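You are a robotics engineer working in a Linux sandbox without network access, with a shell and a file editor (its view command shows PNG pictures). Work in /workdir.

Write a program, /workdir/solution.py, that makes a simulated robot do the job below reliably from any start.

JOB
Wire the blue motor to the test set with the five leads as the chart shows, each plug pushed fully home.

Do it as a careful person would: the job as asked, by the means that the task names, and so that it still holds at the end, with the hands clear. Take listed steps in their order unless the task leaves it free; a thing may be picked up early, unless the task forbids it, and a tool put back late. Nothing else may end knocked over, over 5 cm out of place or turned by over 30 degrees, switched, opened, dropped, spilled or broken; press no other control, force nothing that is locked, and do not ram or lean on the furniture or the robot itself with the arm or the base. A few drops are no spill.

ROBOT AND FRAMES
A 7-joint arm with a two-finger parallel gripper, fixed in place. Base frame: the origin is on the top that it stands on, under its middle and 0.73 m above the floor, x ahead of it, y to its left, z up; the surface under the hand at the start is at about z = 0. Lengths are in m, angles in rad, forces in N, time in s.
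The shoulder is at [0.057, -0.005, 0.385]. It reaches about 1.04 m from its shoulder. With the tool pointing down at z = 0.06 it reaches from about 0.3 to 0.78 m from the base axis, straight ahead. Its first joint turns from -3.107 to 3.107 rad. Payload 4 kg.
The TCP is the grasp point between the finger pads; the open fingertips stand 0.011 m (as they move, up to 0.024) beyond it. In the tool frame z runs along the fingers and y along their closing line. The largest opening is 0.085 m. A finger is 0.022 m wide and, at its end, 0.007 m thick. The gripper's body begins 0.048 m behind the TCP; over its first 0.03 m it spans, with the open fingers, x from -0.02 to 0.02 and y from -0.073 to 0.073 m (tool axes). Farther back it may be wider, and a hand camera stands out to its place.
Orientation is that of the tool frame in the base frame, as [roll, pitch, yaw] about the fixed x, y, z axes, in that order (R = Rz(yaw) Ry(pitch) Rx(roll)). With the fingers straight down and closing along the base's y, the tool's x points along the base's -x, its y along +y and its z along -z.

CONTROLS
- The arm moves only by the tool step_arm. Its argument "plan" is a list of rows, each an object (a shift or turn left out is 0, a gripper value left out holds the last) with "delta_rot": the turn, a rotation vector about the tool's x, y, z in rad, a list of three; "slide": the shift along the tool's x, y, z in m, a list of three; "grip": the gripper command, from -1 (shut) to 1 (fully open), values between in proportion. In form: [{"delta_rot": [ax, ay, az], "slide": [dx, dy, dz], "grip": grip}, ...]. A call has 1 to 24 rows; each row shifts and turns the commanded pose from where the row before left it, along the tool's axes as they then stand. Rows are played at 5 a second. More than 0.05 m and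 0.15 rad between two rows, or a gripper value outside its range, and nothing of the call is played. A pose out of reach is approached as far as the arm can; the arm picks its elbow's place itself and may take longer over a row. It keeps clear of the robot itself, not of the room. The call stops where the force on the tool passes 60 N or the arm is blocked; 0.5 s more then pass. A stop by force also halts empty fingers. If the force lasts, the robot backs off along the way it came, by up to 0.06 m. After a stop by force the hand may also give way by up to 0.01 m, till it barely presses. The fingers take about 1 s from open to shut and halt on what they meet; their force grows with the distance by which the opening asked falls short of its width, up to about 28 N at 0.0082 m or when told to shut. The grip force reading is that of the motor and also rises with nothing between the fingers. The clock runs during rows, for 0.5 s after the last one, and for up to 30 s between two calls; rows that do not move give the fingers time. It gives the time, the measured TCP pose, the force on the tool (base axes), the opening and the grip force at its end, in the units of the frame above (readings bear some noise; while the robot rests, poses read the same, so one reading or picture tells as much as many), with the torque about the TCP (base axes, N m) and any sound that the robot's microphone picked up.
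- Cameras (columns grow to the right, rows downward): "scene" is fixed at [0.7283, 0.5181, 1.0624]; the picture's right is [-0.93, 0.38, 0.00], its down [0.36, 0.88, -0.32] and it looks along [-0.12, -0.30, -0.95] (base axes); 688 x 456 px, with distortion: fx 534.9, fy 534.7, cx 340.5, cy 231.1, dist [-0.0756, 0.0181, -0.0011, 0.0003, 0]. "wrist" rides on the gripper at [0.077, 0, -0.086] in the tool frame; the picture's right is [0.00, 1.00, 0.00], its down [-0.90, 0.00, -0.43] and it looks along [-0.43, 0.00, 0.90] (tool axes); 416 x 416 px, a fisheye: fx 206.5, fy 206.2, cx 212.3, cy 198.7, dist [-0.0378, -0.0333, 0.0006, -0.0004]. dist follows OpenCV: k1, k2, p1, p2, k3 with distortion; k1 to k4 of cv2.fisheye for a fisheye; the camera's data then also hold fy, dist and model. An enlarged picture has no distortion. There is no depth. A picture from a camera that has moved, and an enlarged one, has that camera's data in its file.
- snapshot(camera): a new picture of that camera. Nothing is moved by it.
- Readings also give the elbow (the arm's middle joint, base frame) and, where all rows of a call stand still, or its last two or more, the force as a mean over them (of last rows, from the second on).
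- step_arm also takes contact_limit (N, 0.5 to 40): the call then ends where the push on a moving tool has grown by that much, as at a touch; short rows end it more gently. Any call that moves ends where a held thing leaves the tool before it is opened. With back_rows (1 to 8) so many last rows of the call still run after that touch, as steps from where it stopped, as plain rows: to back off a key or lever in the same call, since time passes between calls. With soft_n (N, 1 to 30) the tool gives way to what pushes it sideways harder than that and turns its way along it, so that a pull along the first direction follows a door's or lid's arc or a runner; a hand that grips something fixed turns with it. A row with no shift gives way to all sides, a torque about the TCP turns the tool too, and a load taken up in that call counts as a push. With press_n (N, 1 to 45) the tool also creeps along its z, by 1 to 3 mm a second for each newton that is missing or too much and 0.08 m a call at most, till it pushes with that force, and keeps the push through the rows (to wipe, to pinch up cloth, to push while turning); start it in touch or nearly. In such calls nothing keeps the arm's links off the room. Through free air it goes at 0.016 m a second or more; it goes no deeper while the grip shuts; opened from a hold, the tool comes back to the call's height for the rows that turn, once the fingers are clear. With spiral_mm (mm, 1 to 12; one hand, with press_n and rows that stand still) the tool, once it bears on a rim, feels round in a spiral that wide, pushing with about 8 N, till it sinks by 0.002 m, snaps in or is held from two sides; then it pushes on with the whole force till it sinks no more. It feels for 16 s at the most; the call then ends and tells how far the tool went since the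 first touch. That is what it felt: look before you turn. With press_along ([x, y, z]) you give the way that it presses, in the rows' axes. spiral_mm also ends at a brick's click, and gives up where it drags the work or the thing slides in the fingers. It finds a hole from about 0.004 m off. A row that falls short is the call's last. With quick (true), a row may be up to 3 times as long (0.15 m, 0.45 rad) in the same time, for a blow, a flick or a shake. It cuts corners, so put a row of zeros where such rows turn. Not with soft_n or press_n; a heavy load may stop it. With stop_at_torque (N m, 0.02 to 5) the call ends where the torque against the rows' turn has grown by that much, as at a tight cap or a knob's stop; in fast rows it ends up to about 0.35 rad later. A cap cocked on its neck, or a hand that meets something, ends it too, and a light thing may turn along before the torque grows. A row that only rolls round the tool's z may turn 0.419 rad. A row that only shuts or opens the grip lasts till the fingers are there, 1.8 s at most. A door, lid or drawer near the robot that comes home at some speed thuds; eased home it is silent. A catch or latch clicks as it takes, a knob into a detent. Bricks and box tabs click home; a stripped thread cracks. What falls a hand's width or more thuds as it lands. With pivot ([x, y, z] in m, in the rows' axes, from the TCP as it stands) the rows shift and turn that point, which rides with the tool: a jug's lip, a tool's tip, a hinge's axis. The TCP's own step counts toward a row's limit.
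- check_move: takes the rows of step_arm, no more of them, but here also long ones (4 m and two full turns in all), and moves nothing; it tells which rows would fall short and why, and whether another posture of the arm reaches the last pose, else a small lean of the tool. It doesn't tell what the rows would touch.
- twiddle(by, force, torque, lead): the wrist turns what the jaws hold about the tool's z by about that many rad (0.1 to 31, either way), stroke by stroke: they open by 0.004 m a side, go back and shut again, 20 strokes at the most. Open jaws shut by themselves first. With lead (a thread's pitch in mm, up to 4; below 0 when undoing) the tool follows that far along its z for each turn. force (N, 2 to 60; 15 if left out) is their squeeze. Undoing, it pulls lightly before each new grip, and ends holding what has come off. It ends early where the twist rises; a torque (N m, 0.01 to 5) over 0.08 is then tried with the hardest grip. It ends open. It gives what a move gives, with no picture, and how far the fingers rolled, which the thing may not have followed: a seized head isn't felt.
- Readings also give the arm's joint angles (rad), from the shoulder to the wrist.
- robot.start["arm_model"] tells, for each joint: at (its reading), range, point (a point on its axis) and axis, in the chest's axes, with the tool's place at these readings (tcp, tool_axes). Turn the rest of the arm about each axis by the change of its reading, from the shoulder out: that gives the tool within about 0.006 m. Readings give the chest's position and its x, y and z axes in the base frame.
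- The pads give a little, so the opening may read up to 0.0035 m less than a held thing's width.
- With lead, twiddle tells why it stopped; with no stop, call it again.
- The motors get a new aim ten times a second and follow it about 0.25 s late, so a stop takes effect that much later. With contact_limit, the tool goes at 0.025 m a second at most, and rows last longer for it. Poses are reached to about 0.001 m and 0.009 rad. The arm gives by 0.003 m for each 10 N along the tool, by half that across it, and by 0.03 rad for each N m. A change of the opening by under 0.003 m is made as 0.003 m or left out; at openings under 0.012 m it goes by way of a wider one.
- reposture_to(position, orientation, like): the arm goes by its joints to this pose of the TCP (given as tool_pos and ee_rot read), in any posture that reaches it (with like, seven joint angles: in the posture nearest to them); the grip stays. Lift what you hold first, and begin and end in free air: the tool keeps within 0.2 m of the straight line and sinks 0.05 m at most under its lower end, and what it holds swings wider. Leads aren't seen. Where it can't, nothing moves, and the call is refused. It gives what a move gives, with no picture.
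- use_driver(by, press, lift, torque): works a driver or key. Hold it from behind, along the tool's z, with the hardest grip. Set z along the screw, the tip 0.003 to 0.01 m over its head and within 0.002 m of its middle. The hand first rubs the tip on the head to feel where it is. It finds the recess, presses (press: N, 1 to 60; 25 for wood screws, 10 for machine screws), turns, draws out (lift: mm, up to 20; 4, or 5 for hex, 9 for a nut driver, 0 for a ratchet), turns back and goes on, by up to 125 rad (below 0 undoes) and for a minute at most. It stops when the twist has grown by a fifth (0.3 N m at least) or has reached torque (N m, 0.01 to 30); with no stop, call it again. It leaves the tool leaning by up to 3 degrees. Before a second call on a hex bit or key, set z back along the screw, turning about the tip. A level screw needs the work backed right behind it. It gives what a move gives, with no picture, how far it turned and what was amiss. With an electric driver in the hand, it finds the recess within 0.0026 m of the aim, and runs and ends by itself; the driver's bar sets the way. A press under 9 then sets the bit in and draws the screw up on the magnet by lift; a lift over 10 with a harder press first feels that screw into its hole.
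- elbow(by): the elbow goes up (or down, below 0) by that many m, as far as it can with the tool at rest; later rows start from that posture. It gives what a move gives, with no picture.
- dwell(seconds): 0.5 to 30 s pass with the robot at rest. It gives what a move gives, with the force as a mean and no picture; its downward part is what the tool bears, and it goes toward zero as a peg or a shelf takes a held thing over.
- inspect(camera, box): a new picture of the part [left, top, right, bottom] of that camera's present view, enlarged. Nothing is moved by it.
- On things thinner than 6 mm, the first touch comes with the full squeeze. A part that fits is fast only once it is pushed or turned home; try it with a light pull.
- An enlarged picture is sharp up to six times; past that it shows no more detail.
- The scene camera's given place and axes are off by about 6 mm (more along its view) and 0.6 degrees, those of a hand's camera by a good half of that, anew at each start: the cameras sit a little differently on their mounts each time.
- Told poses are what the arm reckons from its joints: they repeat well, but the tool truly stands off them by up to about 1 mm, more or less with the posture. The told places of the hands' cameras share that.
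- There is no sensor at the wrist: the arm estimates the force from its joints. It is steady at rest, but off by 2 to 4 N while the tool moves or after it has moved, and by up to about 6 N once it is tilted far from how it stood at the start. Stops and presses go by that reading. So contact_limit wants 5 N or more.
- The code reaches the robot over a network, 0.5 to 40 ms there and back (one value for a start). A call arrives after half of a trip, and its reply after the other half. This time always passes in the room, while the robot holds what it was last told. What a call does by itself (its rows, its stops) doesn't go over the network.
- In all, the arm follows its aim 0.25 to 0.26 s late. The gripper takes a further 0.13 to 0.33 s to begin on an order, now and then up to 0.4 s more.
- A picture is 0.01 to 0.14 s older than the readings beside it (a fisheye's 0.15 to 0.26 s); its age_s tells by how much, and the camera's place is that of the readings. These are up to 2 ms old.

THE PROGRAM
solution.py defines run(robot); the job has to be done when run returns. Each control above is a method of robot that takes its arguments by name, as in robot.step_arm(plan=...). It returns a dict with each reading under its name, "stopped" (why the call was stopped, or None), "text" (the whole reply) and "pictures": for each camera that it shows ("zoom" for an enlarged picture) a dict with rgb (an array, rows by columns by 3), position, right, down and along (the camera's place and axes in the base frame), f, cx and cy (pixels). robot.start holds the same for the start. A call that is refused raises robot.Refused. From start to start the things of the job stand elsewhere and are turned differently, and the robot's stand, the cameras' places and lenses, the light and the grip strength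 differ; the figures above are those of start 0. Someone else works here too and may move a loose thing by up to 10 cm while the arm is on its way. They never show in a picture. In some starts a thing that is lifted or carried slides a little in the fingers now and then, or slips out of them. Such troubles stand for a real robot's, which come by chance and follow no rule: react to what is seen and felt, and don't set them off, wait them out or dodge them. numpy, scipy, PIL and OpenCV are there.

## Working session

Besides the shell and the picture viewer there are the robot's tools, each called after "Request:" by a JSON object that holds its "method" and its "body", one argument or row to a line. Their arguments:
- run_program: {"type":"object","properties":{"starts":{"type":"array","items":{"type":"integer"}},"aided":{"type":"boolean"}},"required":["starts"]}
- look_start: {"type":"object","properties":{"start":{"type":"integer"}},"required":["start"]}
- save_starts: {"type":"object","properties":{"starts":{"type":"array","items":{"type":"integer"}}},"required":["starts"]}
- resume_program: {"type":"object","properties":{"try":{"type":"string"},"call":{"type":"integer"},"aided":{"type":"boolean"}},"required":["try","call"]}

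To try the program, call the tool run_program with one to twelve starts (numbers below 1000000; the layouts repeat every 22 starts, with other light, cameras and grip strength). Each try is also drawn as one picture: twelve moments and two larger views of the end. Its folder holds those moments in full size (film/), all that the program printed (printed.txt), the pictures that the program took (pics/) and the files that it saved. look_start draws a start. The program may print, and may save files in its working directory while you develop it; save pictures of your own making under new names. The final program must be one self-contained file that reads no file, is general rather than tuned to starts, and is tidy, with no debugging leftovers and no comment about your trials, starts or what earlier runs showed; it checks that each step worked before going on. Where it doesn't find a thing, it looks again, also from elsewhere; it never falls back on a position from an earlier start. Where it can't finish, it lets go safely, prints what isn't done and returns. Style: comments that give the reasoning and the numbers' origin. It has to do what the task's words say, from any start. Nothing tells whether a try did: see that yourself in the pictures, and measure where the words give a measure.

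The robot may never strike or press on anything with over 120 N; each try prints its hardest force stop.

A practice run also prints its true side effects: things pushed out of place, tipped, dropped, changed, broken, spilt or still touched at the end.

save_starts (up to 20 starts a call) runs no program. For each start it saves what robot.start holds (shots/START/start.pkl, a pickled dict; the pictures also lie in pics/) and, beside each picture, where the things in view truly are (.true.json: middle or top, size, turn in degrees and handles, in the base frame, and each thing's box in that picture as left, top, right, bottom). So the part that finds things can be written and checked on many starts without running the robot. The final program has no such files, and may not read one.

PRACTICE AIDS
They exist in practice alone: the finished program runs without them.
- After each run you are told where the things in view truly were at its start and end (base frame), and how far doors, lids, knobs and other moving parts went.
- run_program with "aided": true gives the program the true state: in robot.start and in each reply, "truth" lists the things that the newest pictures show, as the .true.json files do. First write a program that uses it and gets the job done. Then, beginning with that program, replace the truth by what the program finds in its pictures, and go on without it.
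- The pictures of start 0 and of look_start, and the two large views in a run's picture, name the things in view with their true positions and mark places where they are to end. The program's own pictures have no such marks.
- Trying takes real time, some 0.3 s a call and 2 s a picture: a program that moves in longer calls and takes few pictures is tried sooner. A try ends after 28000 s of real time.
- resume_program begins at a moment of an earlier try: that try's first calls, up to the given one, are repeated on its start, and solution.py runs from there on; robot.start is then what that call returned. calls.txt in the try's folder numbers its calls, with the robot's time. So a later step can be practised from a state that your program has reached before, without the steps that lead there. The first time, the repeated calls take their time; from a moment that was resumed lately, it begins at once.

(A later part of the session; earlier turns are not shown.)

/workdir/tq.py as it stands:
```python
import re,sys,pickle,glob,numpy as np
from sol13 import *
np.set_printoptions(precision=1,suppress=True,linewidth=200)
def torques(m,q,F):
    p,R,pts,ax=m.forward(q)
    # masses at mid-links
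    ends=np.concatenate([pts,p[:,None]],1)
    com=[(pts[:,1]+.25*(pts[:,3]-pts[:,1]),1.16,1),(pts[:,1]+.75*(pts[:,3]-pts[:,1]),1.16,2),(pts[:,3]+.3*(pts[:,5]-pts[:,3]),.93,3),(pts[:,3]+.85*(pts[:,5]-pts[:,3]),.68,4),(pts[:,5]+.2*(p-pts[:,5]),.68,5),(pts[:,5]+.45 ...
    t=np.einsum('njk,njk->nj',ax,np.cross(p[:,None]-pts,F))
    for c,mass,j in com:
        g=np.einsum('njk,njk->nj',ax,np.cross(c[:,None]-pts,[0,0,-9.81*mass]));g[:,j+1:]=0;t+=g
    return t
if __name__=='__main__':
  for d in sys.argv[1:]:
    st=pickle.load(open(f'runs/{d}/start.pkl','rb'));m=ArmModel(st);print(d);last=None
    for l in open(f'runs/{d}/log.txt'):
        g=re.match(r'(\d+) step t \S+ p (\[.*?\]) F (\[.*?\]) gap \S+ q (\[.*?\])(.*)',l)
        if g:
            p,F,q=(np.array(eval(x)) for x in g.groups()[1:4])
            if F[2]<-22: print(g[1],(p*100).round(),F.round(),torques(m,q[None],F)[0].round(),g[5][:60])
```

View /workdir/v/m.png

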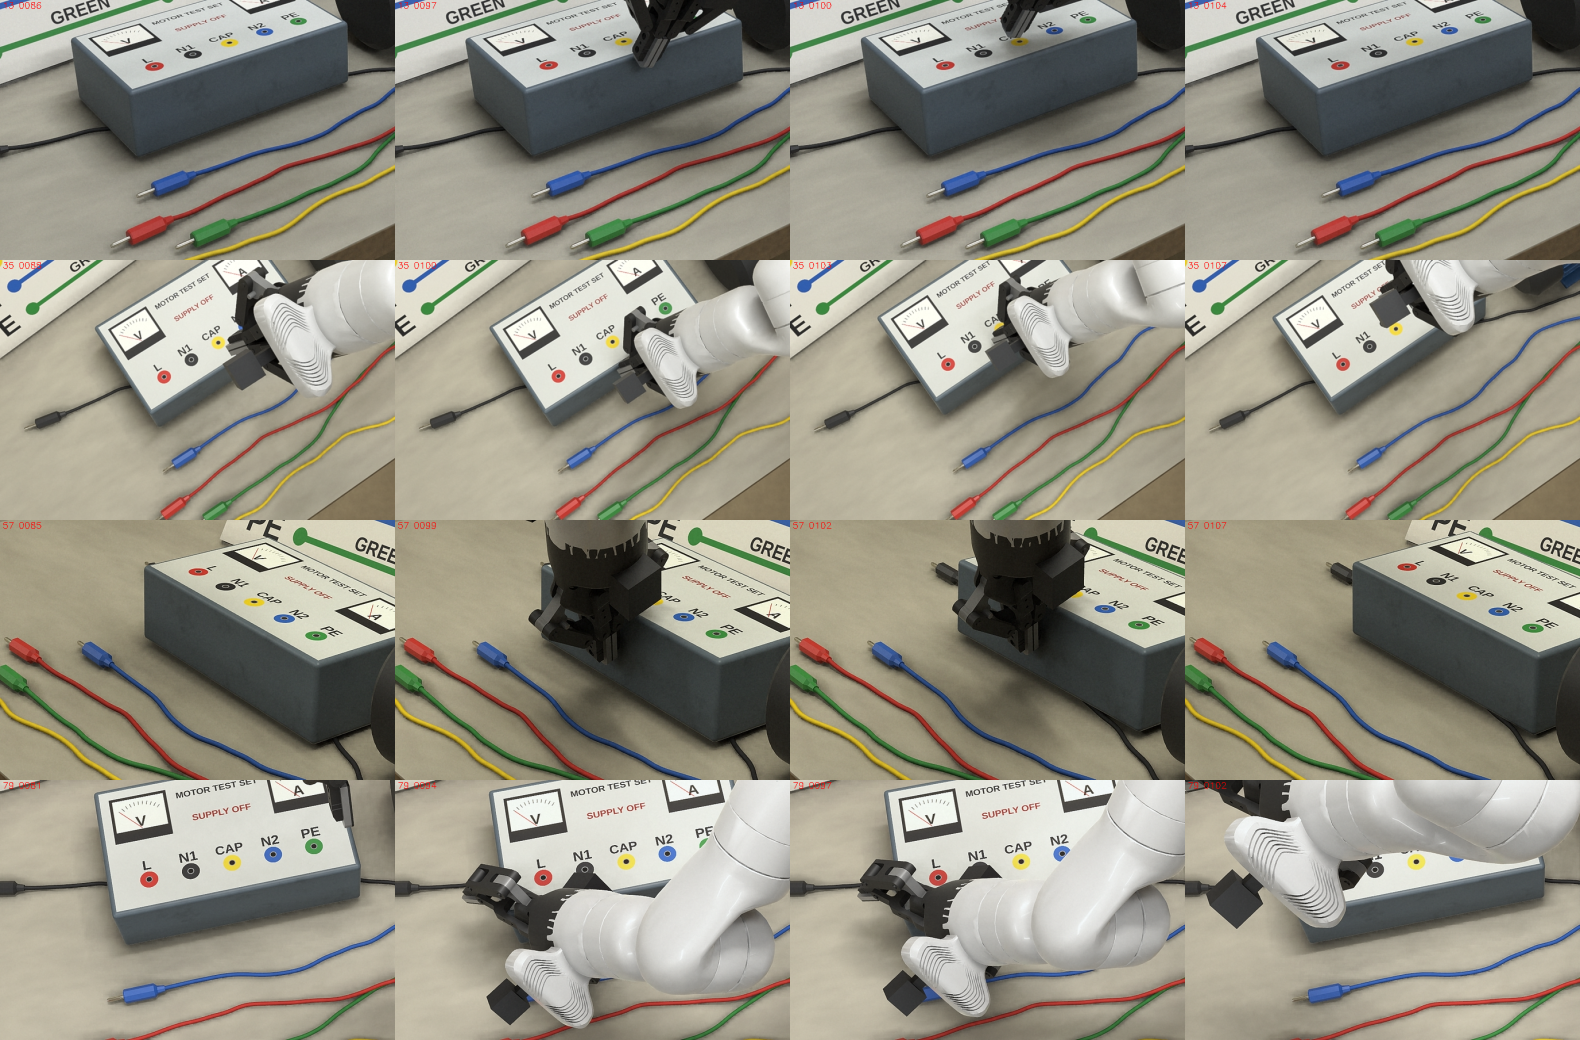

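```bash
cd /workdir; sed -i 's/F\[2\]<-22/np.linalg.norm(F)>22/' tq.py; python tq.py 058_start13 058_start35 058_start57 058_start79 047_start57 047_start79 042_start79| sed 's/attempt.play//' | cut -c1-120; grep -a "was blocked" runs/058_start79/log.txt | cut -c1-330 | head -2; grep -a "was blocked" runs/042_start79/log.txt | cut -c1-330 | head -1; sed -n 1,40p rec.py | cut -c1-220
```

```text
058_start13
95 [61. 23.  9.] [ 3. 21. -6.] [ 10.  16. -15.  -8.  -6.   0.  -0.]   
96 [61. 22. 10.] [  4.  24. -16.] [ 12.  21. -20.  -7.  -7.   2.  -0.]   
058_start35
97 [61. 22.  9.] [  4.  16. -17.] [  8.  23. -20.  -5.  -5.   2.  -0.]   
98 [61. 22.  9.] [  2.  18. -14.] [  9.  19. -19.  -7.  -6.   2.  -0.]   
99 [61. 22.  9.] [  4.  22. -21.] [ 11.  21. -22.  -9.  -7.   3.  -0.]   
101 [61. 22. 10.] [ -3.  29. -18.] [ 17.  18. -24. -11.  -8.   5.  -0.]   
058_start57
94 [61. 23.  4.] [ 0. 23. -9.] [ 13.  17. -17. -11.  -7.   2.  -0.]   
95 [61. 23.  4.] [ -3.  21. -10.] [ 12.  18. -19.  -8.  -6.   4.  -0.]   
96 [61. 23.  5.] [  0.  26. -12.] [ 15.  18. -20. -11.  -7.   4.  -0.]   
97 [61. 22.  5.] [-2. 23. -9.] [ 13.  17. -18.  -9.  -6.   3.  -0.]   
98 [61. 22.  5.] [  2.  27. -17.] [ 15.  19. -21. -12.  -8.   4.  -0.]   
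100 [61. 21.  6.] [  1.  30. -17.] [ 17.  18. -22. -13.  -8.   4.  -0.]   
101 [61. 20.  6.] [  0.  28. -18.] [ 15.  17. -22. -11.  -8.   5.  -0.]   
058_start79
91 [74. 20.  4.] [ 12.  16. -15.] [ 8. 30. -8.  3. -1. -9.  0.]   
92 [74. 20.  4.] [ 12.  15. -18.] [ 7. 33. -7.  4. -2. -8.  0.]   
93 [74. 20.  4.] [ 12.  13. -20.] [ 6. 35. -7.  5. -2. -8.  0.]   
047_start57
88 [66. 22.  6.] [ 6. 22. -4.] [ 12.  25. -10.   3.  -5.  -4.  -0.]   
90 [66. 19.  6.] [11. 25. -4.] [ 13.  23. -11.  -0.  -5.  -5.  -0.]   
92 [66. 16.  6.] [14. 23. -4.] [10. 21. -9. -3. -4. -7. -0.]   
94 [66. 16.  6.] [17. 38. -6.] [ 20.  21. -18.  -5.  -8.  -8.  -0.]   
96 [66. 16.  6.] [18. 30. -4.] [ 15.  21. -12.  -4.  -6.  -8.  -0.]   
047_start79
88 [71. 22.  6.] [ 6. 21. -5.] [12. 27. -8.  5. -5. -4.  0.]   
90 [72. 18.  6.] [15. 17. -5.] [ 9. 26. -4.  3. -3. -5.  0.]   
92 [71. 16.  6.] [18. 13. -5.] [ 6. 24. -3. -0. -2. -7. -0.]   
94 [71. 16.  6.] [23. 26. -5.] [13. 23. -9. -2. -4. -9.  0.]   
96 [71. 16.  6.] [22. 19. -2.] [10. 22. -6. -1. -3. -8. -0.]   
042_start79
95 step t 112.3 p [0.737, 0.1966, 0.0424] F [1.9, 2.1, 1.6] gap 0.0853 q [0.5, 1.3, -0.1, 1.1, 1.2, 0.9, -0.7] attempt/play ['stopped in row 5: the arm was blocked (hand on something outside); the commanded']
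DBG s back [101.5  -4.5   0.2] [2 2 2] stopped in row 5: the arm was blocked (h 
129 step t 176.3 p [0.6108, 0.3255, 0.3257] F [0.5, -4.6, -9.3] gap 0.0024 q [0.1, 1.0, -1.0, 0.9, -2.5, -1.4, 0.5] trouble_in/play ['stopped in row 10: the arm was blocked; the commanded pose is now the measured o']
"""Development only: a robot proxy that records calls, pictures and truth."""
import pickle, time, numpy as np, cv2, traceback, sys, os
KNOWN=('time_s','tool_pos','ee_rot','contact_force','wrist_torque','finger_gap','gripper_force','joint angles','elbow','chest position','chest axes',"joints allow a turn about the tool's z of",'mean force')
def out(*a):
    with open('log.txt','a') as f: print(*a,file=f)
class Rec:
    def __init__(s,robot,n0=0):
        s._r=robot;s.start=robot.start;s.Refused=robot.Refused;s.n=n0;s.last=robot.start;s.t0=time.time()
        os.makedirs('rec',exist_ok=True)
        pickle.dump(robot.start,open('start.pkl','wb'))
        s.truth=robot.start.get('truth');s.job=None
    def __getattr__(s,name):
        f=getattr(s._r,name)
        def call(**k):
            s.n+=1
            who='/'.join(fr.name for fr in traceback.extract_stack()[:-1] if fr.filename.endswith('sol.py'))[-60:]
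            try: r=f(**k)
            except s.Refused as e:
                out(s.n,name,'REFUSED',e,who);raise
            if r.get('truth'): s.truth=r['truth']
            if 'tool_pos' in r:
                s.last=r
                extra=[l[:80] for l in r['text'].split('\n') if l.split(':')[0] not in KNOWN]
                if name=='reposture_to': extra.append('like '+str(np.round(np.subtract(r['joint angles'],k['like']),2).tolist()))
                extra=[e for e in extra if not e.startswith(('hardest press','stops so far','mean force'))]
                out(s.n,name[:4],'t',r['time_s'],'p',r['tool_pos'],'F',r['contact_force'],'gap',r['finger_gap'],'q',np.round(r['joint angles'],1).tolist(),who.split('/',0)[0][-34:],extra or '')
            elif name=='check_move':
                if 'would fall short' in r['text']: out(s.n,'check',r['text'][:170],who[-30:])
            for cam,pic in r.get('pictures',{}).items():
                st={}
                if s.job is not None:
                    st=dict(mount=s.job.mount,motor=s.job.motor.pose,test_set=s.job.test_set.pose,wired=(dict(s.job.motor.wired),dict(s.job.test_set.wired)),bench=s.job.bench)
                pickle.dump(dict(pic=pic,last={a:b for a,b in s.last.items() if a not in('pictures','truth')},truth=r.get('truth'),who=who,state=st),open(f'rec/{s.n:04d}.pkl','wb'))
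                out(s.n,'pic',cam,'f',pic['f'],who[-40:])
            return r
        return call
```

```bash
cd /workdir && ls && cat stub.sh final.sh build.sh && wc -l src/*.py && cat exp_main.py && cat trap_shovel.py
```

```text
__pycache__
build.sh
close_eval.py
coll.py
dbg.sh
dev.py
ed.py
ev.sh
exp.py
exp_main.py
fake.py
final.sh
final_v2.py
hand.py
held_eval.py
held_set.py
hts.py
ins.py
jumps.py
lay.py
lib.py
mont.py
ortho.py
ov.py
pics
pics.py
pin_eval.py
plan_test.py
rec.py
res.py
rough.py
rp.py
runs
sh.py
shots
shots.py
show.py
sol.py
sol13.py
solution.py
src
src_ctx13
src_ctx14
src_ctx7
src_ctx8
start0
stub.sh
sub.py
summ.py
sw.py
t.py
t2.py
t3.py
t4.py
t5.py
tops.py
tq.py
trap.py
trap_peel.py
trap_push.py
trap_shovel.py
trap_sling.py
v
x13
zs.py
#!/bin/bash
cd /workdir; ./build.sh; printf "import sys\nsys.path.insert(0,'/workdir')\nfrom exp import run\n" > solution.py
#!/bin/bash
# the program without its development hooks
cd /workdir; ./build.sh
python - <<'PY'
import re
s=open('sol.py').read()
s=s.replace("\n    def debug(self, *a):\n        pass\n","")
s=re.sub(r"(?m)^ *self\.debug\(.*\n","",s)
assert 'debug' not in s
compile(s,'solution.py','exec')
open('solution.py','w').write(s)
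print(len(s.splitlines()),'lines')
PY
#!/bin/bash
cd /workdir; cat src/[a-z]_*.py > sol.py
   464 src/a_base.py
   215 src/b_see.py
   256 src/c_plugs.py
   255 src/d_job.py
   634 src/e_job.py
   153 src/f_job.py
  1977 total
from sol import *
from rec import *
import glob,json
np.set_printoptions(precision=4,suppress=True,linewidth=200)
def shot(c,centre,half=.25):
    p=Picture(c.robot.start['pictures']['scene'],np.eye(4))
    px=p.project(centre+np.array([(x,y,z) for x in(-half,half) for y in(-half*.56,half*.56) for z in(0,half*.4)]))
    lo=np.maximum(px.min(0),0);hi=np.minimum(px.max(0),(687,455))
    c.robot.inspect(camera='scene',box=np.r_[lo,hi].astype(int).tolist())
class W(Job):
    def debug(s,tag,*a):
        a=list(a)
        if tag=='shot': return shot(s,s.test_set.pose[:3,3]*(1,1,0)+s.bench[:3,1]*.07)
        if tag=='prop': return out('DBG prop',a[0])
        if len(a)>1 and getattr(a[-1],'shape',0)==(4,4):
            if tag=='over': d=(inverse(a[-2])@a[-1])[:3,3]
            else: d=a[-1][:3,3]-a[-2][:3,3]
            a[-2:]=[np.round(d*1000,1)]
        if a and isinstance(a[0],dict): a[0]=[round(float(v),3) for v in a[0].values()]
        out('DBG',tag,*a)
        if tag=='=====' and s.robot.n>s.cut: raise Cut()
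    cut=1100
class Cut(Exception): pass
def resumed(rb,run,n,cls=W):
    rb.start=pickle.load(open(f'/workdir/runs/{run}/start.pkl','rb'));now=rb.last;rb.n=n
    pickle.dump(rb.start,open('start.pkl','wb'))
    f=[f for f in sorted(glob.glob(f'/workdir/runs/{run}/rec/*.pkl')) if int(f[-8:-4])>n][0];st=pickle.load(open(f,'rb'))['state']
    c=cls(rb);c.arm.reading=now;c.mount=st['mount'];c.motor.pose=st['motor'];c.test_set.pose=st['test_set'];c.motor.wired,c.test_set.wired=st['wired'];c.set_bench(st['bench']);rb.job=c
    return c
def run(robot):
    rb=Rec(robot);c=None
    try:
        if robot.start['time_s']>0:
            import res;res.go(rb)
        else:
            c=W(rb);rb.job=c
            c.work()
    except Cut: pass
    finally:
        c=rb.job;out('DBG ===== END',len(c.motor.wired)+len(c.test_set.wired),'t',rb.last['time_s'],'real',round(time.time()-rb.t0))
from sol import *
from rec import out
from tq import torques
def footing(c): return flat_frame(*c.test_set.pose[:2, 3], 0.0, bearing(c.test_set.pose[:3, 0]))
def go(c,n):
    from exp import shot
    c.survey();arm=c.arm;T=footing(c);TR=T[:3,:3]
    gap=0.;u=0.;h=0.
    if n==13: R=hand_rotation(-np.pi/2,rad(20));R=turn([0,-rad(20),0])@R;h=.05
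    if n==35: R=turn([-rad(25),0,0])@hand_rotation(0,rad(25));h=.05
    if n==57: R=turn([-rad(20),0,0])@hand_rotation(0,rad(20))
    if n==79: R=turn([0,0,rad(45)])@turn([-rad(48),0,0])@hand_rotation(0,0);gap=FULL_GAP;u=.10
    tip=TIP_Z if not gap else .011
    V=np.array([(x,y,tip) for x in(-PAD_HALF,PAD_HALF) for y in((-PAD_THICK,PAD_THICK) if not gap else(-gap/2,-gap/2-PAD_THICK,gap/2,gap/2+PAD_THICK))])@R.T
    V=V[V[:,2]<V[:,2].min()+.03];lead=V[np.argmin(V[:,1]+1e-3*V[:,2])];low=V[:,2].min()
    out('DBG lead height',round((lead[2]-low)*1000,1))
    at=lambda v,z: T@frame((u-lead[0],.07+v-lead[1],z-low),R)
    way=[aloft(at(.03,h)),at(.012,h+.03),at(.008,h),at(-.05,h+.02)]
    arm.open_to(gap)
    boxes=STAND+c.backdrop+[BENCH];m=arm.model
    q=m.postures(way[0]);qe,merit=m.follow(q,in_steps(way[0],way[:3]),boxes);merit=np.minimum(merit,m.follow(qe,in_steps(way[2],way[3:]),boxes)[1])
    t=np.abs(torques(m,qe,TR@np.array([0,15.,-30])));score=np.minimum(merit,.4)*20-t[:,1]
    for i in np.argsort(-score)[:6]:
        path=arm.swing_path(q[i],c.obstacles()+[BENCH])
        if path is not None and arm.swing(path): break
    out('DBG posture',q[i].round(1),merit[i].round(2),t[i].round())
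    shot(c,apply(T,(.05,.06,0)),.16)
    arm.move(way[:2]);arm.settle_at(at(.008,h+.008))
    if not h: arm.attempt([at(.008,-.004)],step=.004,contact_limit=7)
    else: arm.move([at(.008,h)])
    z0=apply(inverse(T),arm.pose[:3,3])[2]+low;out('DBG z0',round(z0*1000,1),arm.force.round())
    def rep(tag,ok):
        p=apply(inverse(T),arm.pose[:3,3]);out('DBG s',tag,np.round(np.array([p[0]+lead[0],p[1]+lead[1]-.07,p[2]+low-z0])*1000,1),(TR.T@arm.force).round().astype(int),(arm.reading['stopped'] or '')[:40],arm.sounds)
    rep('in',arm.attempt([at(-.005,z0)],step=.003))
    for k in range(5):
        rep('up',arm.attempt([shifted(arm.pose,TR@(0,-.004,.005))],step=.002))
    shot(c,apply(T,(.05,.06,0)),.16)
    for k in range(2):
        rep('back',arm.attempt([shifted(arm.pose,TR@(0,-.012,.002))],step=.003))
    shot(c,apply(T,(.05,.06,0)),.16)
    rep('down',arm.attempt([shifted(arm.pose,TR@(0,0,-.008))],step=.003,contact_limit=10))
    rep('out',arm.attempt([shifted(arm.pose,TR@(0,.015,0))],step=.003))
    c.rise();shot(c,apply(T,(.05,.06,0)),.16)
    c.find_again(c.test_set);out('DBG set',apply(inverse(T),c.test_set.pose[:3,3]).round(4),np.degrees(wrap(bearing(c.test_set.pose[:3,0])-bearing(T[:3,0]))).round(1))
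```

```bash
cd /workdir && cat src/a_base.py
```

```text
"""Wire the blue motor to the test set with the five leads.

The plugs lie flat but go in upright.  Each is therefore gripped with the hand
leaning back over its cable; a quarter turn later the plug hangs pin down, with
the hand leaning behind the sockets and the cable falling away to the front.
Everything is found with the wrist camera, whose mount is first measured on the
socket rings.  Poses are 4 x 4 matrices; lengths are in m, angles in rad.
"""
import contextlib
import functools
import itertools

import cv2
import numpy as np
from scipy.optimize import least_squares
from scipy.spatial.transform import Rotation

rad = np.radians
UP = np.array([0.0, 0.0, 1.0])

# The chart: lead colour -> (test set socket, motor socket).  The order suits the motor:
# the hand leans over its back row and toward the test set, so the front row (U2, Z1)
# comes first, and each row is filled from the shaft's side.
CHART = {"black": ("N1", "U2"), "yellow": ("CAP", "Z1"), "green": ("PE", "E"),
         "blue": ("N2", "Z2"), "red": ("L", "U1")}

# Device frames sit in the middle of the socket panel: u (x) along the socket rows,
# v (y) toward the front, z up.  Sizes were measured in enlarged pictures.
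MOTOR_SOCKETS = {"U1": (0.038, -0.018), "Z2": (0.0, -0.018), "E": (-0.038, -0.018),
                 "Z1": (0.019, 0.018), "U2": (-0.019, 0.018)}
SET_SOCKETS = {"L": (0.08, 0.037), "N1": (0.04, 0.037), "CAP": (0.0, 0.037),
               "N2": (-0.04, 0.037), "PE": (-0.08, 0.037)}
MOTOR_HEIGHT, SET_HEIGHT = 0.138, 0.070
RING_RADIUS = 0.0085

# A plug's frame sits on the front face of its eight-sided body, z along the pin.
PLUG_RADIUS, BODY, TAPER, PIN = 0.0065, 0.0296, 0.01, 0.017
CABLE_LENGTH, CABLE_RADIUS = 0.58, 0.002

# Tool frame: the camera is on its +x side.  Nearly shut, the pads end 0.024 m
# beyond the TCP; they are 0.022 m wide and 0.007 m thick there.
TIP_Z, PAD_HALF, PAD_THICK = 0.024, 0.011, 0.007
CAMERA_AT = np.array([0.077, 0.0, -0.086])
FULL_GAP = 0.085
# Angle between tool and pin.  At 42 degrees the hand clears the table by 0.04 m at
# the pick-up, and the camera clears the panel by as much at the socket.
SLANT = rad(42)


class Trouble(Exception):
    """A step didn't work; the caller looks again and makes a new attempt."""


class OutOfReach(Trouble):
    """A plug is hidden or hemmed in, so the same attempt would only fail again."""


# ---------------------------------------------------------------- geometry

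def turn(vector):
    return Rotation.from_rotvec(vector).as_matrix()


def rotvec(matrix):
    return Rotation.from_matrix(matrix).as_rotvec()


def frame(position=(0, 0, 0), rotation=np.eye(3)):
    pose = np.eye(4)
    pose[:3, :3], pose[:3, 3] = rotation, position
    return pose


def flat_frame(x, y, z, yaw):
    return frame((x, y, z), turn(UP * yaw))


def nudge(change):
    """The small motion given by three shifts and a rotation vector."""
    return frame(change[:3], turn(change[3:]))


def inverse(pose):
    return frame(-pose[:3, :3].T @ pose[:3, 3], pose[:3, :3].T)


def apply(pose, points):
    return np.asarray(points, float) @ pose[:3, :3].T + pose[:3, 3]


def shifted(pose, shift):
    return frame(pose[:3, 3] + shift, pose[:3, :3])


def raised_to(pose, z):
    return shifted(pose, UP * max(0.0, z - pose[2, 3]))


def blend(a, b, part):
    between = turn(part * rotvec(a[:3, :3].T @ b[:3, :3]))
    return frame(a[:3, 3] + part * (b[:3, 3] - a[:3, 3]), a[:3, :3] @ between)


def apart(a, b):
    """Distance and angle between two poses."""
    return np.linalg.norm(b[:3, 3] - a[:3, 3]), np.linalg.norm(rotvec(a[:3, :3].T @ b[:3, :3]))


def in_steps(start, way, step=0.04, angle=0.13):
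    """The poses after `start` on straight lines through `way`."""
    poses = []
    for a, b in zip([start] + list(way), way):
        distance, swing = apart(a, b)
        count = int(max(1, np.ceil(distance / step), np.ceil(swing / angle)))
        poses += [blend(a, b, (i + 1) / count) for i in range(count)]
    return poses


def bearing(vector):
    return np.arctan2(vector[1], vector[0])


def wrap(angle):
    return (angle + np.pi) % (2 * np.pi) - np.pi


def hand_rotation(side, tilt):
    """Fingers down with the camera toward the bearing `side`, then tilted that way."""
    return turn(UP * side) @ np.diag([1.0, -1.0, -1.0]) @ turn([0, tilt, 0])


def lying_plug(x, y, yaw, z=PLUG_RADIUS):
    """A plug flat on the bench, with its x up and its pin toward the bearing `yaw`."""
    return frame((x, y, z), hand_rotation(yaw, np.pi / 2))


# ---------------------------------------------------------------- what the hand can hit

@functools.lru_cache(maxsize=None)
def hand_points(gap):
    """Points on the hand's outline, 0.01 m apart or less, in the tool frame."""
    inner = gap / 2
    # Blocks as (x from, x to, y from, y to, z from, z to), mirrored in y; taken from
    # side and front views of the hand.
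    blocks = [(-PAD_HALF, PAD_HALF, inner, inner + PAD_THICK, 0.014, TIP_Z),
              (-PAD_HALF, PAD_HALF, inner, inner + 0.013, -0.015, 0.014),
              (-0.015, 0.015, inner, inner + 0.034, -0.030, -0.015),
              (-0.015, 0.015, inner, 0.050 + inner / 2, -0.048, -0.030),
              (-0.016, 0.016, 0.0, 0.065 + inner / 5, -0.085, -0.048),
              (-0.021, 0.021, 0.0, 0.043, -0.103, -0.060),
              (-0.055, -0.032, 0.0, 0.022, -0.127, -0.084),     # box opposite the camera
              (0.063, 0.099, 0.0, 0.014, -0.120, -0.084),       # camera
              (0.035, 0.079, 0.0, 0.047, -0.167, -0.139)]       # vision module
    points = []
    for block in blocks:
        axes = [np.linspace(a, b, int(np.ceil((b - a) / 0.01)) + 1)
                for a, b in zip(block[::2], block[1::2])]
        grid = np.array(list(itertools.product(*axes)))
        on_face = np.isclose(grid, block[::2]) | np.isclose(grid, block[1::2])
        points += [grid[on_face.sum(1) >= 2] * (1, side, 1) for side in (1, -1)]
    around = np.linspace(0, 2 * np.pi, 16, endpoint=False)
    points += [np.c_[0.039 * np.cos(around), 0.039 * np.sin(around), np.full(16, z)]
               for z in np.arange(-0.103, -0.26, -0.015)]
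    return np.vstack(points)


class Box:
    def __init__(self, pose, low, high):
        low, high = np.array(low, float), np.array(high, float)
        self.pose = pose @ frame((low + high) / 2)
        self.half = (high - low) / 2

    def distance(self, points):
        out = np.abs((points - self.pose[:3, 3]) @ self.pose[:3, :3]) - self.half
        return np.linalg.norm(np.maximum(out, 0), axis=-1) + np.minimum(out.max(-1), 0)

    def corners(self):
        return apply(self.pose, self.half * list(itertools.product((-1, 1), repeat=3)))


def finger_boxes(pose, gap):
    """Boxes that hold all that the camera sees of the hand; opening draws the tips back."""
    tip = TIP_Z + 0.002 - 0.013 * (gap / FULL_GAP) ** 2
    blocks = [((-0.013, gap / 2 - 0.002, -0.02), (0.013, gap / 2 + 0.015, tip)),
              ((-0.02, gap / 2 - 0.012, -0.09), (0.02, 0.08, tip - 0.036)),
              ((-0.03, 0.0, -0.12), (0.03, 0.08, -0.045))]
    return [Box(pose @ frame(rotation=turn(UP * half)), low, high) for low, high in blocks for half in (0, np.pi)]


def clearance(boxes, points):
    return np.min([box.distance(points) for box in boxes], axis=0)


def hand_clearance(boxes, poses, gap):
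    """For each tool pose, the least distance from the hand to the boxes."""
    poses = np.asarray(poses)
    points = hand_points(round(gap, 3)) @ poses[:, :3, :3].transpose(0, 2, 1) + poses[:, None, :3, 3]
    return clearance(boxes, points).min(1)


# The robot's own stand (plate and pole) is fixed in the base frame.
STAND = [Box(frame(), (-0.10, -0.135, 0.0), (0.135, 0.225, 0.105)),
         Box(frame(), (-0.085, 0.135, 0.1), (-0.025, 0.195, 1.2))]
BENCH = Box(frame(), (-2, -2, -1), (2, 2, 0))
CABLE_ZONE = Box(frame(), (-2, -2, -1), (2, 2, 0.215))     # seated cables arch up to here


class Device:
    """The motor or the test set: its pose, its sockets and which of them are wired."""

    def __init__(self, name, height, sockets, solids):
        self.name, self.height, self.sockets, self.solids = name, height, sockets, solids
        self.pose = None
        self.wired = {}
        self.may_have_moved = False

    def socket(self, name):
        return self.pose @ frame((*self.sockets[name], 0))

    def free_sockets(self):
        return [name for name in self.sockets if name not in self.wired]

    def boxes(self):
        return [Box(self.pose, low, high) for low, high in self.solids]

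    def plug_boxes(self):
        """Seated plugs with their tapers; the cables above them give way."""
        return [Box(self.socket(name), (-half, -half, 0), (half, half, top))
                for name in self.wired for half, top in ((PLUG_RADIUS, BODY), (0.004, BODY + TAPER + 0.004))]


def new_motor():
    return Device("motor", MOTOR_HEIGHT, MOTOR_SOCKETS, [
        ((-0.058, -0.045, -0.04), (0.058, 0.045, 0.0)),           # terminal box
        ((-0.085, -0.058, -0.112), (0.113, 0.058, -0.045)),       # the round body: its waist,
        ((-0.085, -0.042, -0.138), (0.113, 0.042, -0.02)),        # its top and belly
        ((-0.054, -0.062, -0.138), (0.054, 0.062, -0.128)),       # feet
        ((-0.114, -0.007, -0.086), (-0.08, 0.007, -0.071))])      # shaft


def new_test_set():
    return Device("test set", SET_HEIGHT, SET_SOCKETS, [((-0.12, -0.07, -0.07), (0.12, 0.07, 0.0))])


# ---------------------------------------------------------------- the arm

class ArmModel:
    """Kinematics for many postures at once, to foresee where straight moves lead."""

    def __init__(self, start):
        model, chest = start["arm_model"], np.array(start["chest position"])
        self.at = np.array(model["at"])
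        self.low, self.high = np.array(model["range"]).T
        self.points = np.array(model["point"]) + chest
        self.axes = np.array(model["axis"]) / np.linalg.norm(model["axis"], axis=1)[:, None]
        self.tool = frame(np.array(model["tcp"]) + chest,
                          Rotation.from_matrix(np.array(model["tool_axes"]).T).as_matrix())

    def forward(self, q):
        """Tool position and rotation, and each joint's point and axis."""
        rotation, shift = np.tile(np.eye(3), (len(q), 1, 1)), np.zeros((len(q), 3))
        points, axes = [], []
        for point, axis, angle in zip(self.points, self.axes, (q - self.at).T):
            points.append(rotation @ point + shift)
            axes.append(rotation @ axis)
            rotation = rotation @ turn(angle[:, None] * axis)
            shift = points[-1] - rotation @ point
        return (rotation @ self.tool[:3, 3] + shift, rotation @ self.tool[:3, :3],
                np.stack(points, 1), np.stack(axes, 1))

    def solve(self, q, pose, rounds):
        """Least joint motion to the pose, as the robot does it; also tells who got there."""
        for _ in range(rounds):
            position, rotation, points, axes = self.forward(q)
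            # Angles count as the arc that they make at 0.3 m, the length of the hand.
            error = np.c_[pose[:3, 3] - position, 0.3 * rotvec(pose[:3, :3] @ rotation.transpose(0, 2, 1))]
            jacobian = np.concatenate([np.cross(axes, position[:, None] - points), 0.3 * axes], 2)
            normal = jacobian.transpose(0, 2, 1) @ jacobian + 2e-4 * np.eye(6)
            step = (jacobian @ np.linalg.solve(normal, error[..., None]))[..., 0]
            step *= 0.4 / np.maximum(0.4, np.abs(step).max(1, keepdims=True))
            q = np.clip(q + step, self.low, self.high)
        return q, np.linalg.norm(error, axis=1) < 0.002

    def room(self, q, boxes):
        """Clearance of the links (0.05 m thick), and margin to the joints' ends."""
        points = self.forward(q)[2]
        # Upper arm, forearm and the first half of the wrist; the rest counts as hand.
        links = np.stack([points[:, a] + part * length * (points[:, b] - points[:, a])
                          for a, b, length in ((2, 3, 1), (3, 5, 1), (5, 6, 0.5)) for part in (0.25, 0.5, 0.75, 1)], 1)
        # Singular postures count as ends, too: a straight elbow, and a straight wrist that would
        # have to bend across its hinge.  From there the arm may go on in either of two ways.
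        margin = np.minimum.reduce([np.minimum(q - self.low, self.high - q).min(1), 0.7 * (np.abs(q[:, 3]) - 0.2),
                                    0.35 * np.hypot(np.cos(q[:, 4]), np.sin(q[:, 5]))])
        return clearance(boxes, links).min(1) - 0.05, margin

    def follow(self, q, poses, boxes):
        """Postures at the end of the poses, and each run's merit (-inf where it fails)."""
        q, merit = q.copy(), np.full(len(q), np.inf)
        for pose in poses:
            alive = np.flatnonzero(merit > -np.inf)
            if not len(alive):
                break
            ahead, there = self.solve(q[alive], pose, 4)
            free, margin = self.room(ahead, boxes)
            # Where a joint has to leap, the real arm may go another way.
            leap = np.abs(ahead - q[alive]).max(1)
            good = there & (free > 0.012) & (margin > 0.06) & (leap < 0.55)
            here = np.minimum.reduce([free / 0.08, margin / 0.35, (0.6 - leap) / 0.3, np.ones(len(alive))])
            merit[alive] = np.minimum(merit[alive], np.where(good, here, -np.inf))
            q[alive] = ahead
        return q, merit

    def postures(self, pose):
        """A spread of postures for the pose: elbow swung either way, wrist flipped or not."""
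        toward = bearing(pose[:3, 3] - 0.3 * pose[:3, 2])
        seeds = np.array([(toward + 0.55 * swing, 0.8, swing, 1.5, roll, bend, spin)
                          for swing in (-1.2, -0.6, 0.0, 0.6, 1.2) for roll in (-2.2, 0.0, 2.2)
                          for bend in (-1.0, 1.0) for spin in (-2.0, 0.0, 2.0)])
        q, there = self.solve(seeds, pose, 25)
        return q[there & (q[:, 1] > -0.3)]


class Arm:
    """The robot's controls in terms of poses."""

    def __init__(self, robot):
        self.robot = robot
        self.reading = robot.start
        self.model = ArmModel(robot.start)
        self.wall = None
        self.sounds = ""        # all that was heard since someone cleared it

    @property
    def pose(self):
        return frame(self.reading["tool_pos"], Rotation.from_euler("xyz", self.reading["ee_rot"]).as_matrix())

    @property
    def joints(self):
        return np.array([self.reading["joint angles"]])

    @property
    def gap(self):
        return self.reading["finger_gap"]

    @property
    def force(self):
        return np.array(self.reading["contact_force"])

    @staticmethod
    def rows(poses):
        steps = [inverse(a) @ b for a, b in zip(poses, poses[1:])]
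        return [{"slide": step[:3, 3].tolist(), "delta_rot": rotvec(step[:3, :3]).tolist()} for step in steps]

    def play(self, rows, **options):
        """Play rows; False if the call was stopped."""
        self.reading = self.robot.step_arm(plan=rows, **options)
        self.sounds += "".join(line for line in self.reading["text"].splitlines() if line.startswith("heard"))
        return not self.reading["stopped"]

    def wall_room(self, poses):
        """The links' least distance from the wall, from here through the poses."""
        if self.wall is None:
            return np.inf
        postures = [self.joints]
        for pose in poses:
            postures.append(self.model.solve(postures[-1], pose, 3)[0])
        return self.model.room(np.vstack(postures[1:]), [self.wall])[0].min()

    def attempt(self, way, step=0.04, angle=0.13, **options):
        """Go through the poses on straight lines; False if the arm was stopped on the way."""
        poses = in_steps(self.pose, way, step, angle)
        rows = self.rows([self.pose] + poses)
        while rows:
            # The arm picks its elbow's place itself, and the model foresees that (to 0.03 m)
            # only for some 0.2 m.  So it goes in parts, and the elbow is raised off the wall.
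            count = min(24, round(0.2 / step))
            if self.wall_room(poses[:count]) < 0.0:
                with contextlib.suppress(self.robot.Refused):
                    self.reading = self.robot.elbow(by=0.15)
                if self.wall_room(poses[:count]) < min(-0.02, self.wall_room([self.pose]) - 0.002):
                    return False
            if not self.play(rows[:count], **options):
                return False
            rows, poses = rows[count:], poses[count:]
        return True

    def move(self, way, **options):
        if not self.attempt(way, **options):
            raise Trouble(f"the arm stopped: {self.reading['stopped'] or 'its elbow is at the wall'}")
        distance, angle = apart(self.pose, way[-1])
        if distance > 0.008 or angle > 0.05:
            raise Trouble("the arm fell short")

    def settle_at(self, pose, within=0.0006):
        """Move, then take out what joint friction leaves (about 0.001 m)."""
        for _ in range(4):
            self.move([pose], step=0.02)
            if apart(self.pose, pose)[0] < within:
                break

    def reaches(self, way):
        """The robot's own verdict on a way from here; it knows its body better than the model."""
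        return not self.robot.check_move(plan=self.rows([self.pose] + list(way))[:24]).get("would fall short")

    def open_to(self, gap):
        self.play([{"grip": 2 * gap / FULL_GAP - 1}])

    def rest(self, seconds=0.5):
        self.reading = self.robot.dwell(seconds=seconds)

    def swing(self, path):
        """Go by joints through the postures, in stages too short for the robot to take another way."""
        here = self.joints[0]
        for joints, following in zip(path, [*path[1:], np.inf]):
            if np.abs(following - here).max() > 0.9:
                here = joints
                position, rotation = (part[0] for part in self.model.forward(joints[None])[:2])
                try:
                    self.reading = self.robot.reposture_to(
                        position=position.tolist(), orientation=Rotation.from_matrix(rotation).as_euler("xyz").tolist(),
                        like=joints.tolist())
                except self.robot.Refused:
                    return False
                if self.reading["stopped"]:
                    raise Trouble(f"the arm stopped: {self.reading['stopped']}")
        return True

    def swing_path(self, goal, boxes):
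        """Postures from here to the goal that keep off everything, or None."""
        parts = np.linspace(0, 1, 25)[1:, None]
        # An arm that starts too near to something must still be able to leave.
        least = min(0.01, self.model.room(self.joints, boxes)[0][0] - 0.003)
        for lift in (0.0, 0.3, 0.6):        # of the shoulder, half way
            path = self.joints + parts * (goal - self.joints) - lift * np.sin(np.pi * parts) * np.eye(7)[1]
            poses = [frame(*pose) for pose in zip(*self.model.forward(path)[:2])]
            if (self.model.room(path, boxes)[0].min() > least
                    and hand_clearance(boxes + [CABLE_ZONE], poses, self.gap).min() > 0.012):
                return path
        return None

    def best_merit(self, way, boxes):
        return self.model.follow(self.model.postures(way[0]), in_steps(way[0], way), boxes)[1].max(initial=-np.inf)

    def travel(self, way, boxes, least=0.0):
        """Go to way[0] in a posture that does all the rest with the `least` merit; False if there is none."""
        model, rest, there = self.model, in_steps(way[0], way), in_steps(self.pose, way[:1])
        straight, merit = model.follow(self.joints, there, boxes)
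        if (merit[0] > 0.3 and model.follow(straight, rest, boxes)[1][0] > max(least, 0.6)
                and hand_clearance(boxes, there, self.gap).min() > 0.01 and self.reaches(way)):
            self.move(way[:1])
            if model.follow(self.joints, rest, boxes)[1][0] > max(least, 0.3):
                return True
        q = np.vstack([straight, model.postures(way[0])])
        merit = model.follow(q, rest, boxes)[1]
        if merit.max() <= least:
            return False
        # Among equals: the elbow high, and little way to go.
        liking = merit + 0.5 * model.forward(q)[2][:, 3, 2] - 0.03 * np.abs(q - self.joints).sum(1)
        paths = (self.swing_path(q[i], boxes) for i in np.argsort(-liking)[:15] if merit[i] > least)
        for path in itertools.islice((path for path in paths if path is not None), 3):
            if self.swing(path) and self.reaches(way):
                self.move(way[:1])
                return True
        return False
```

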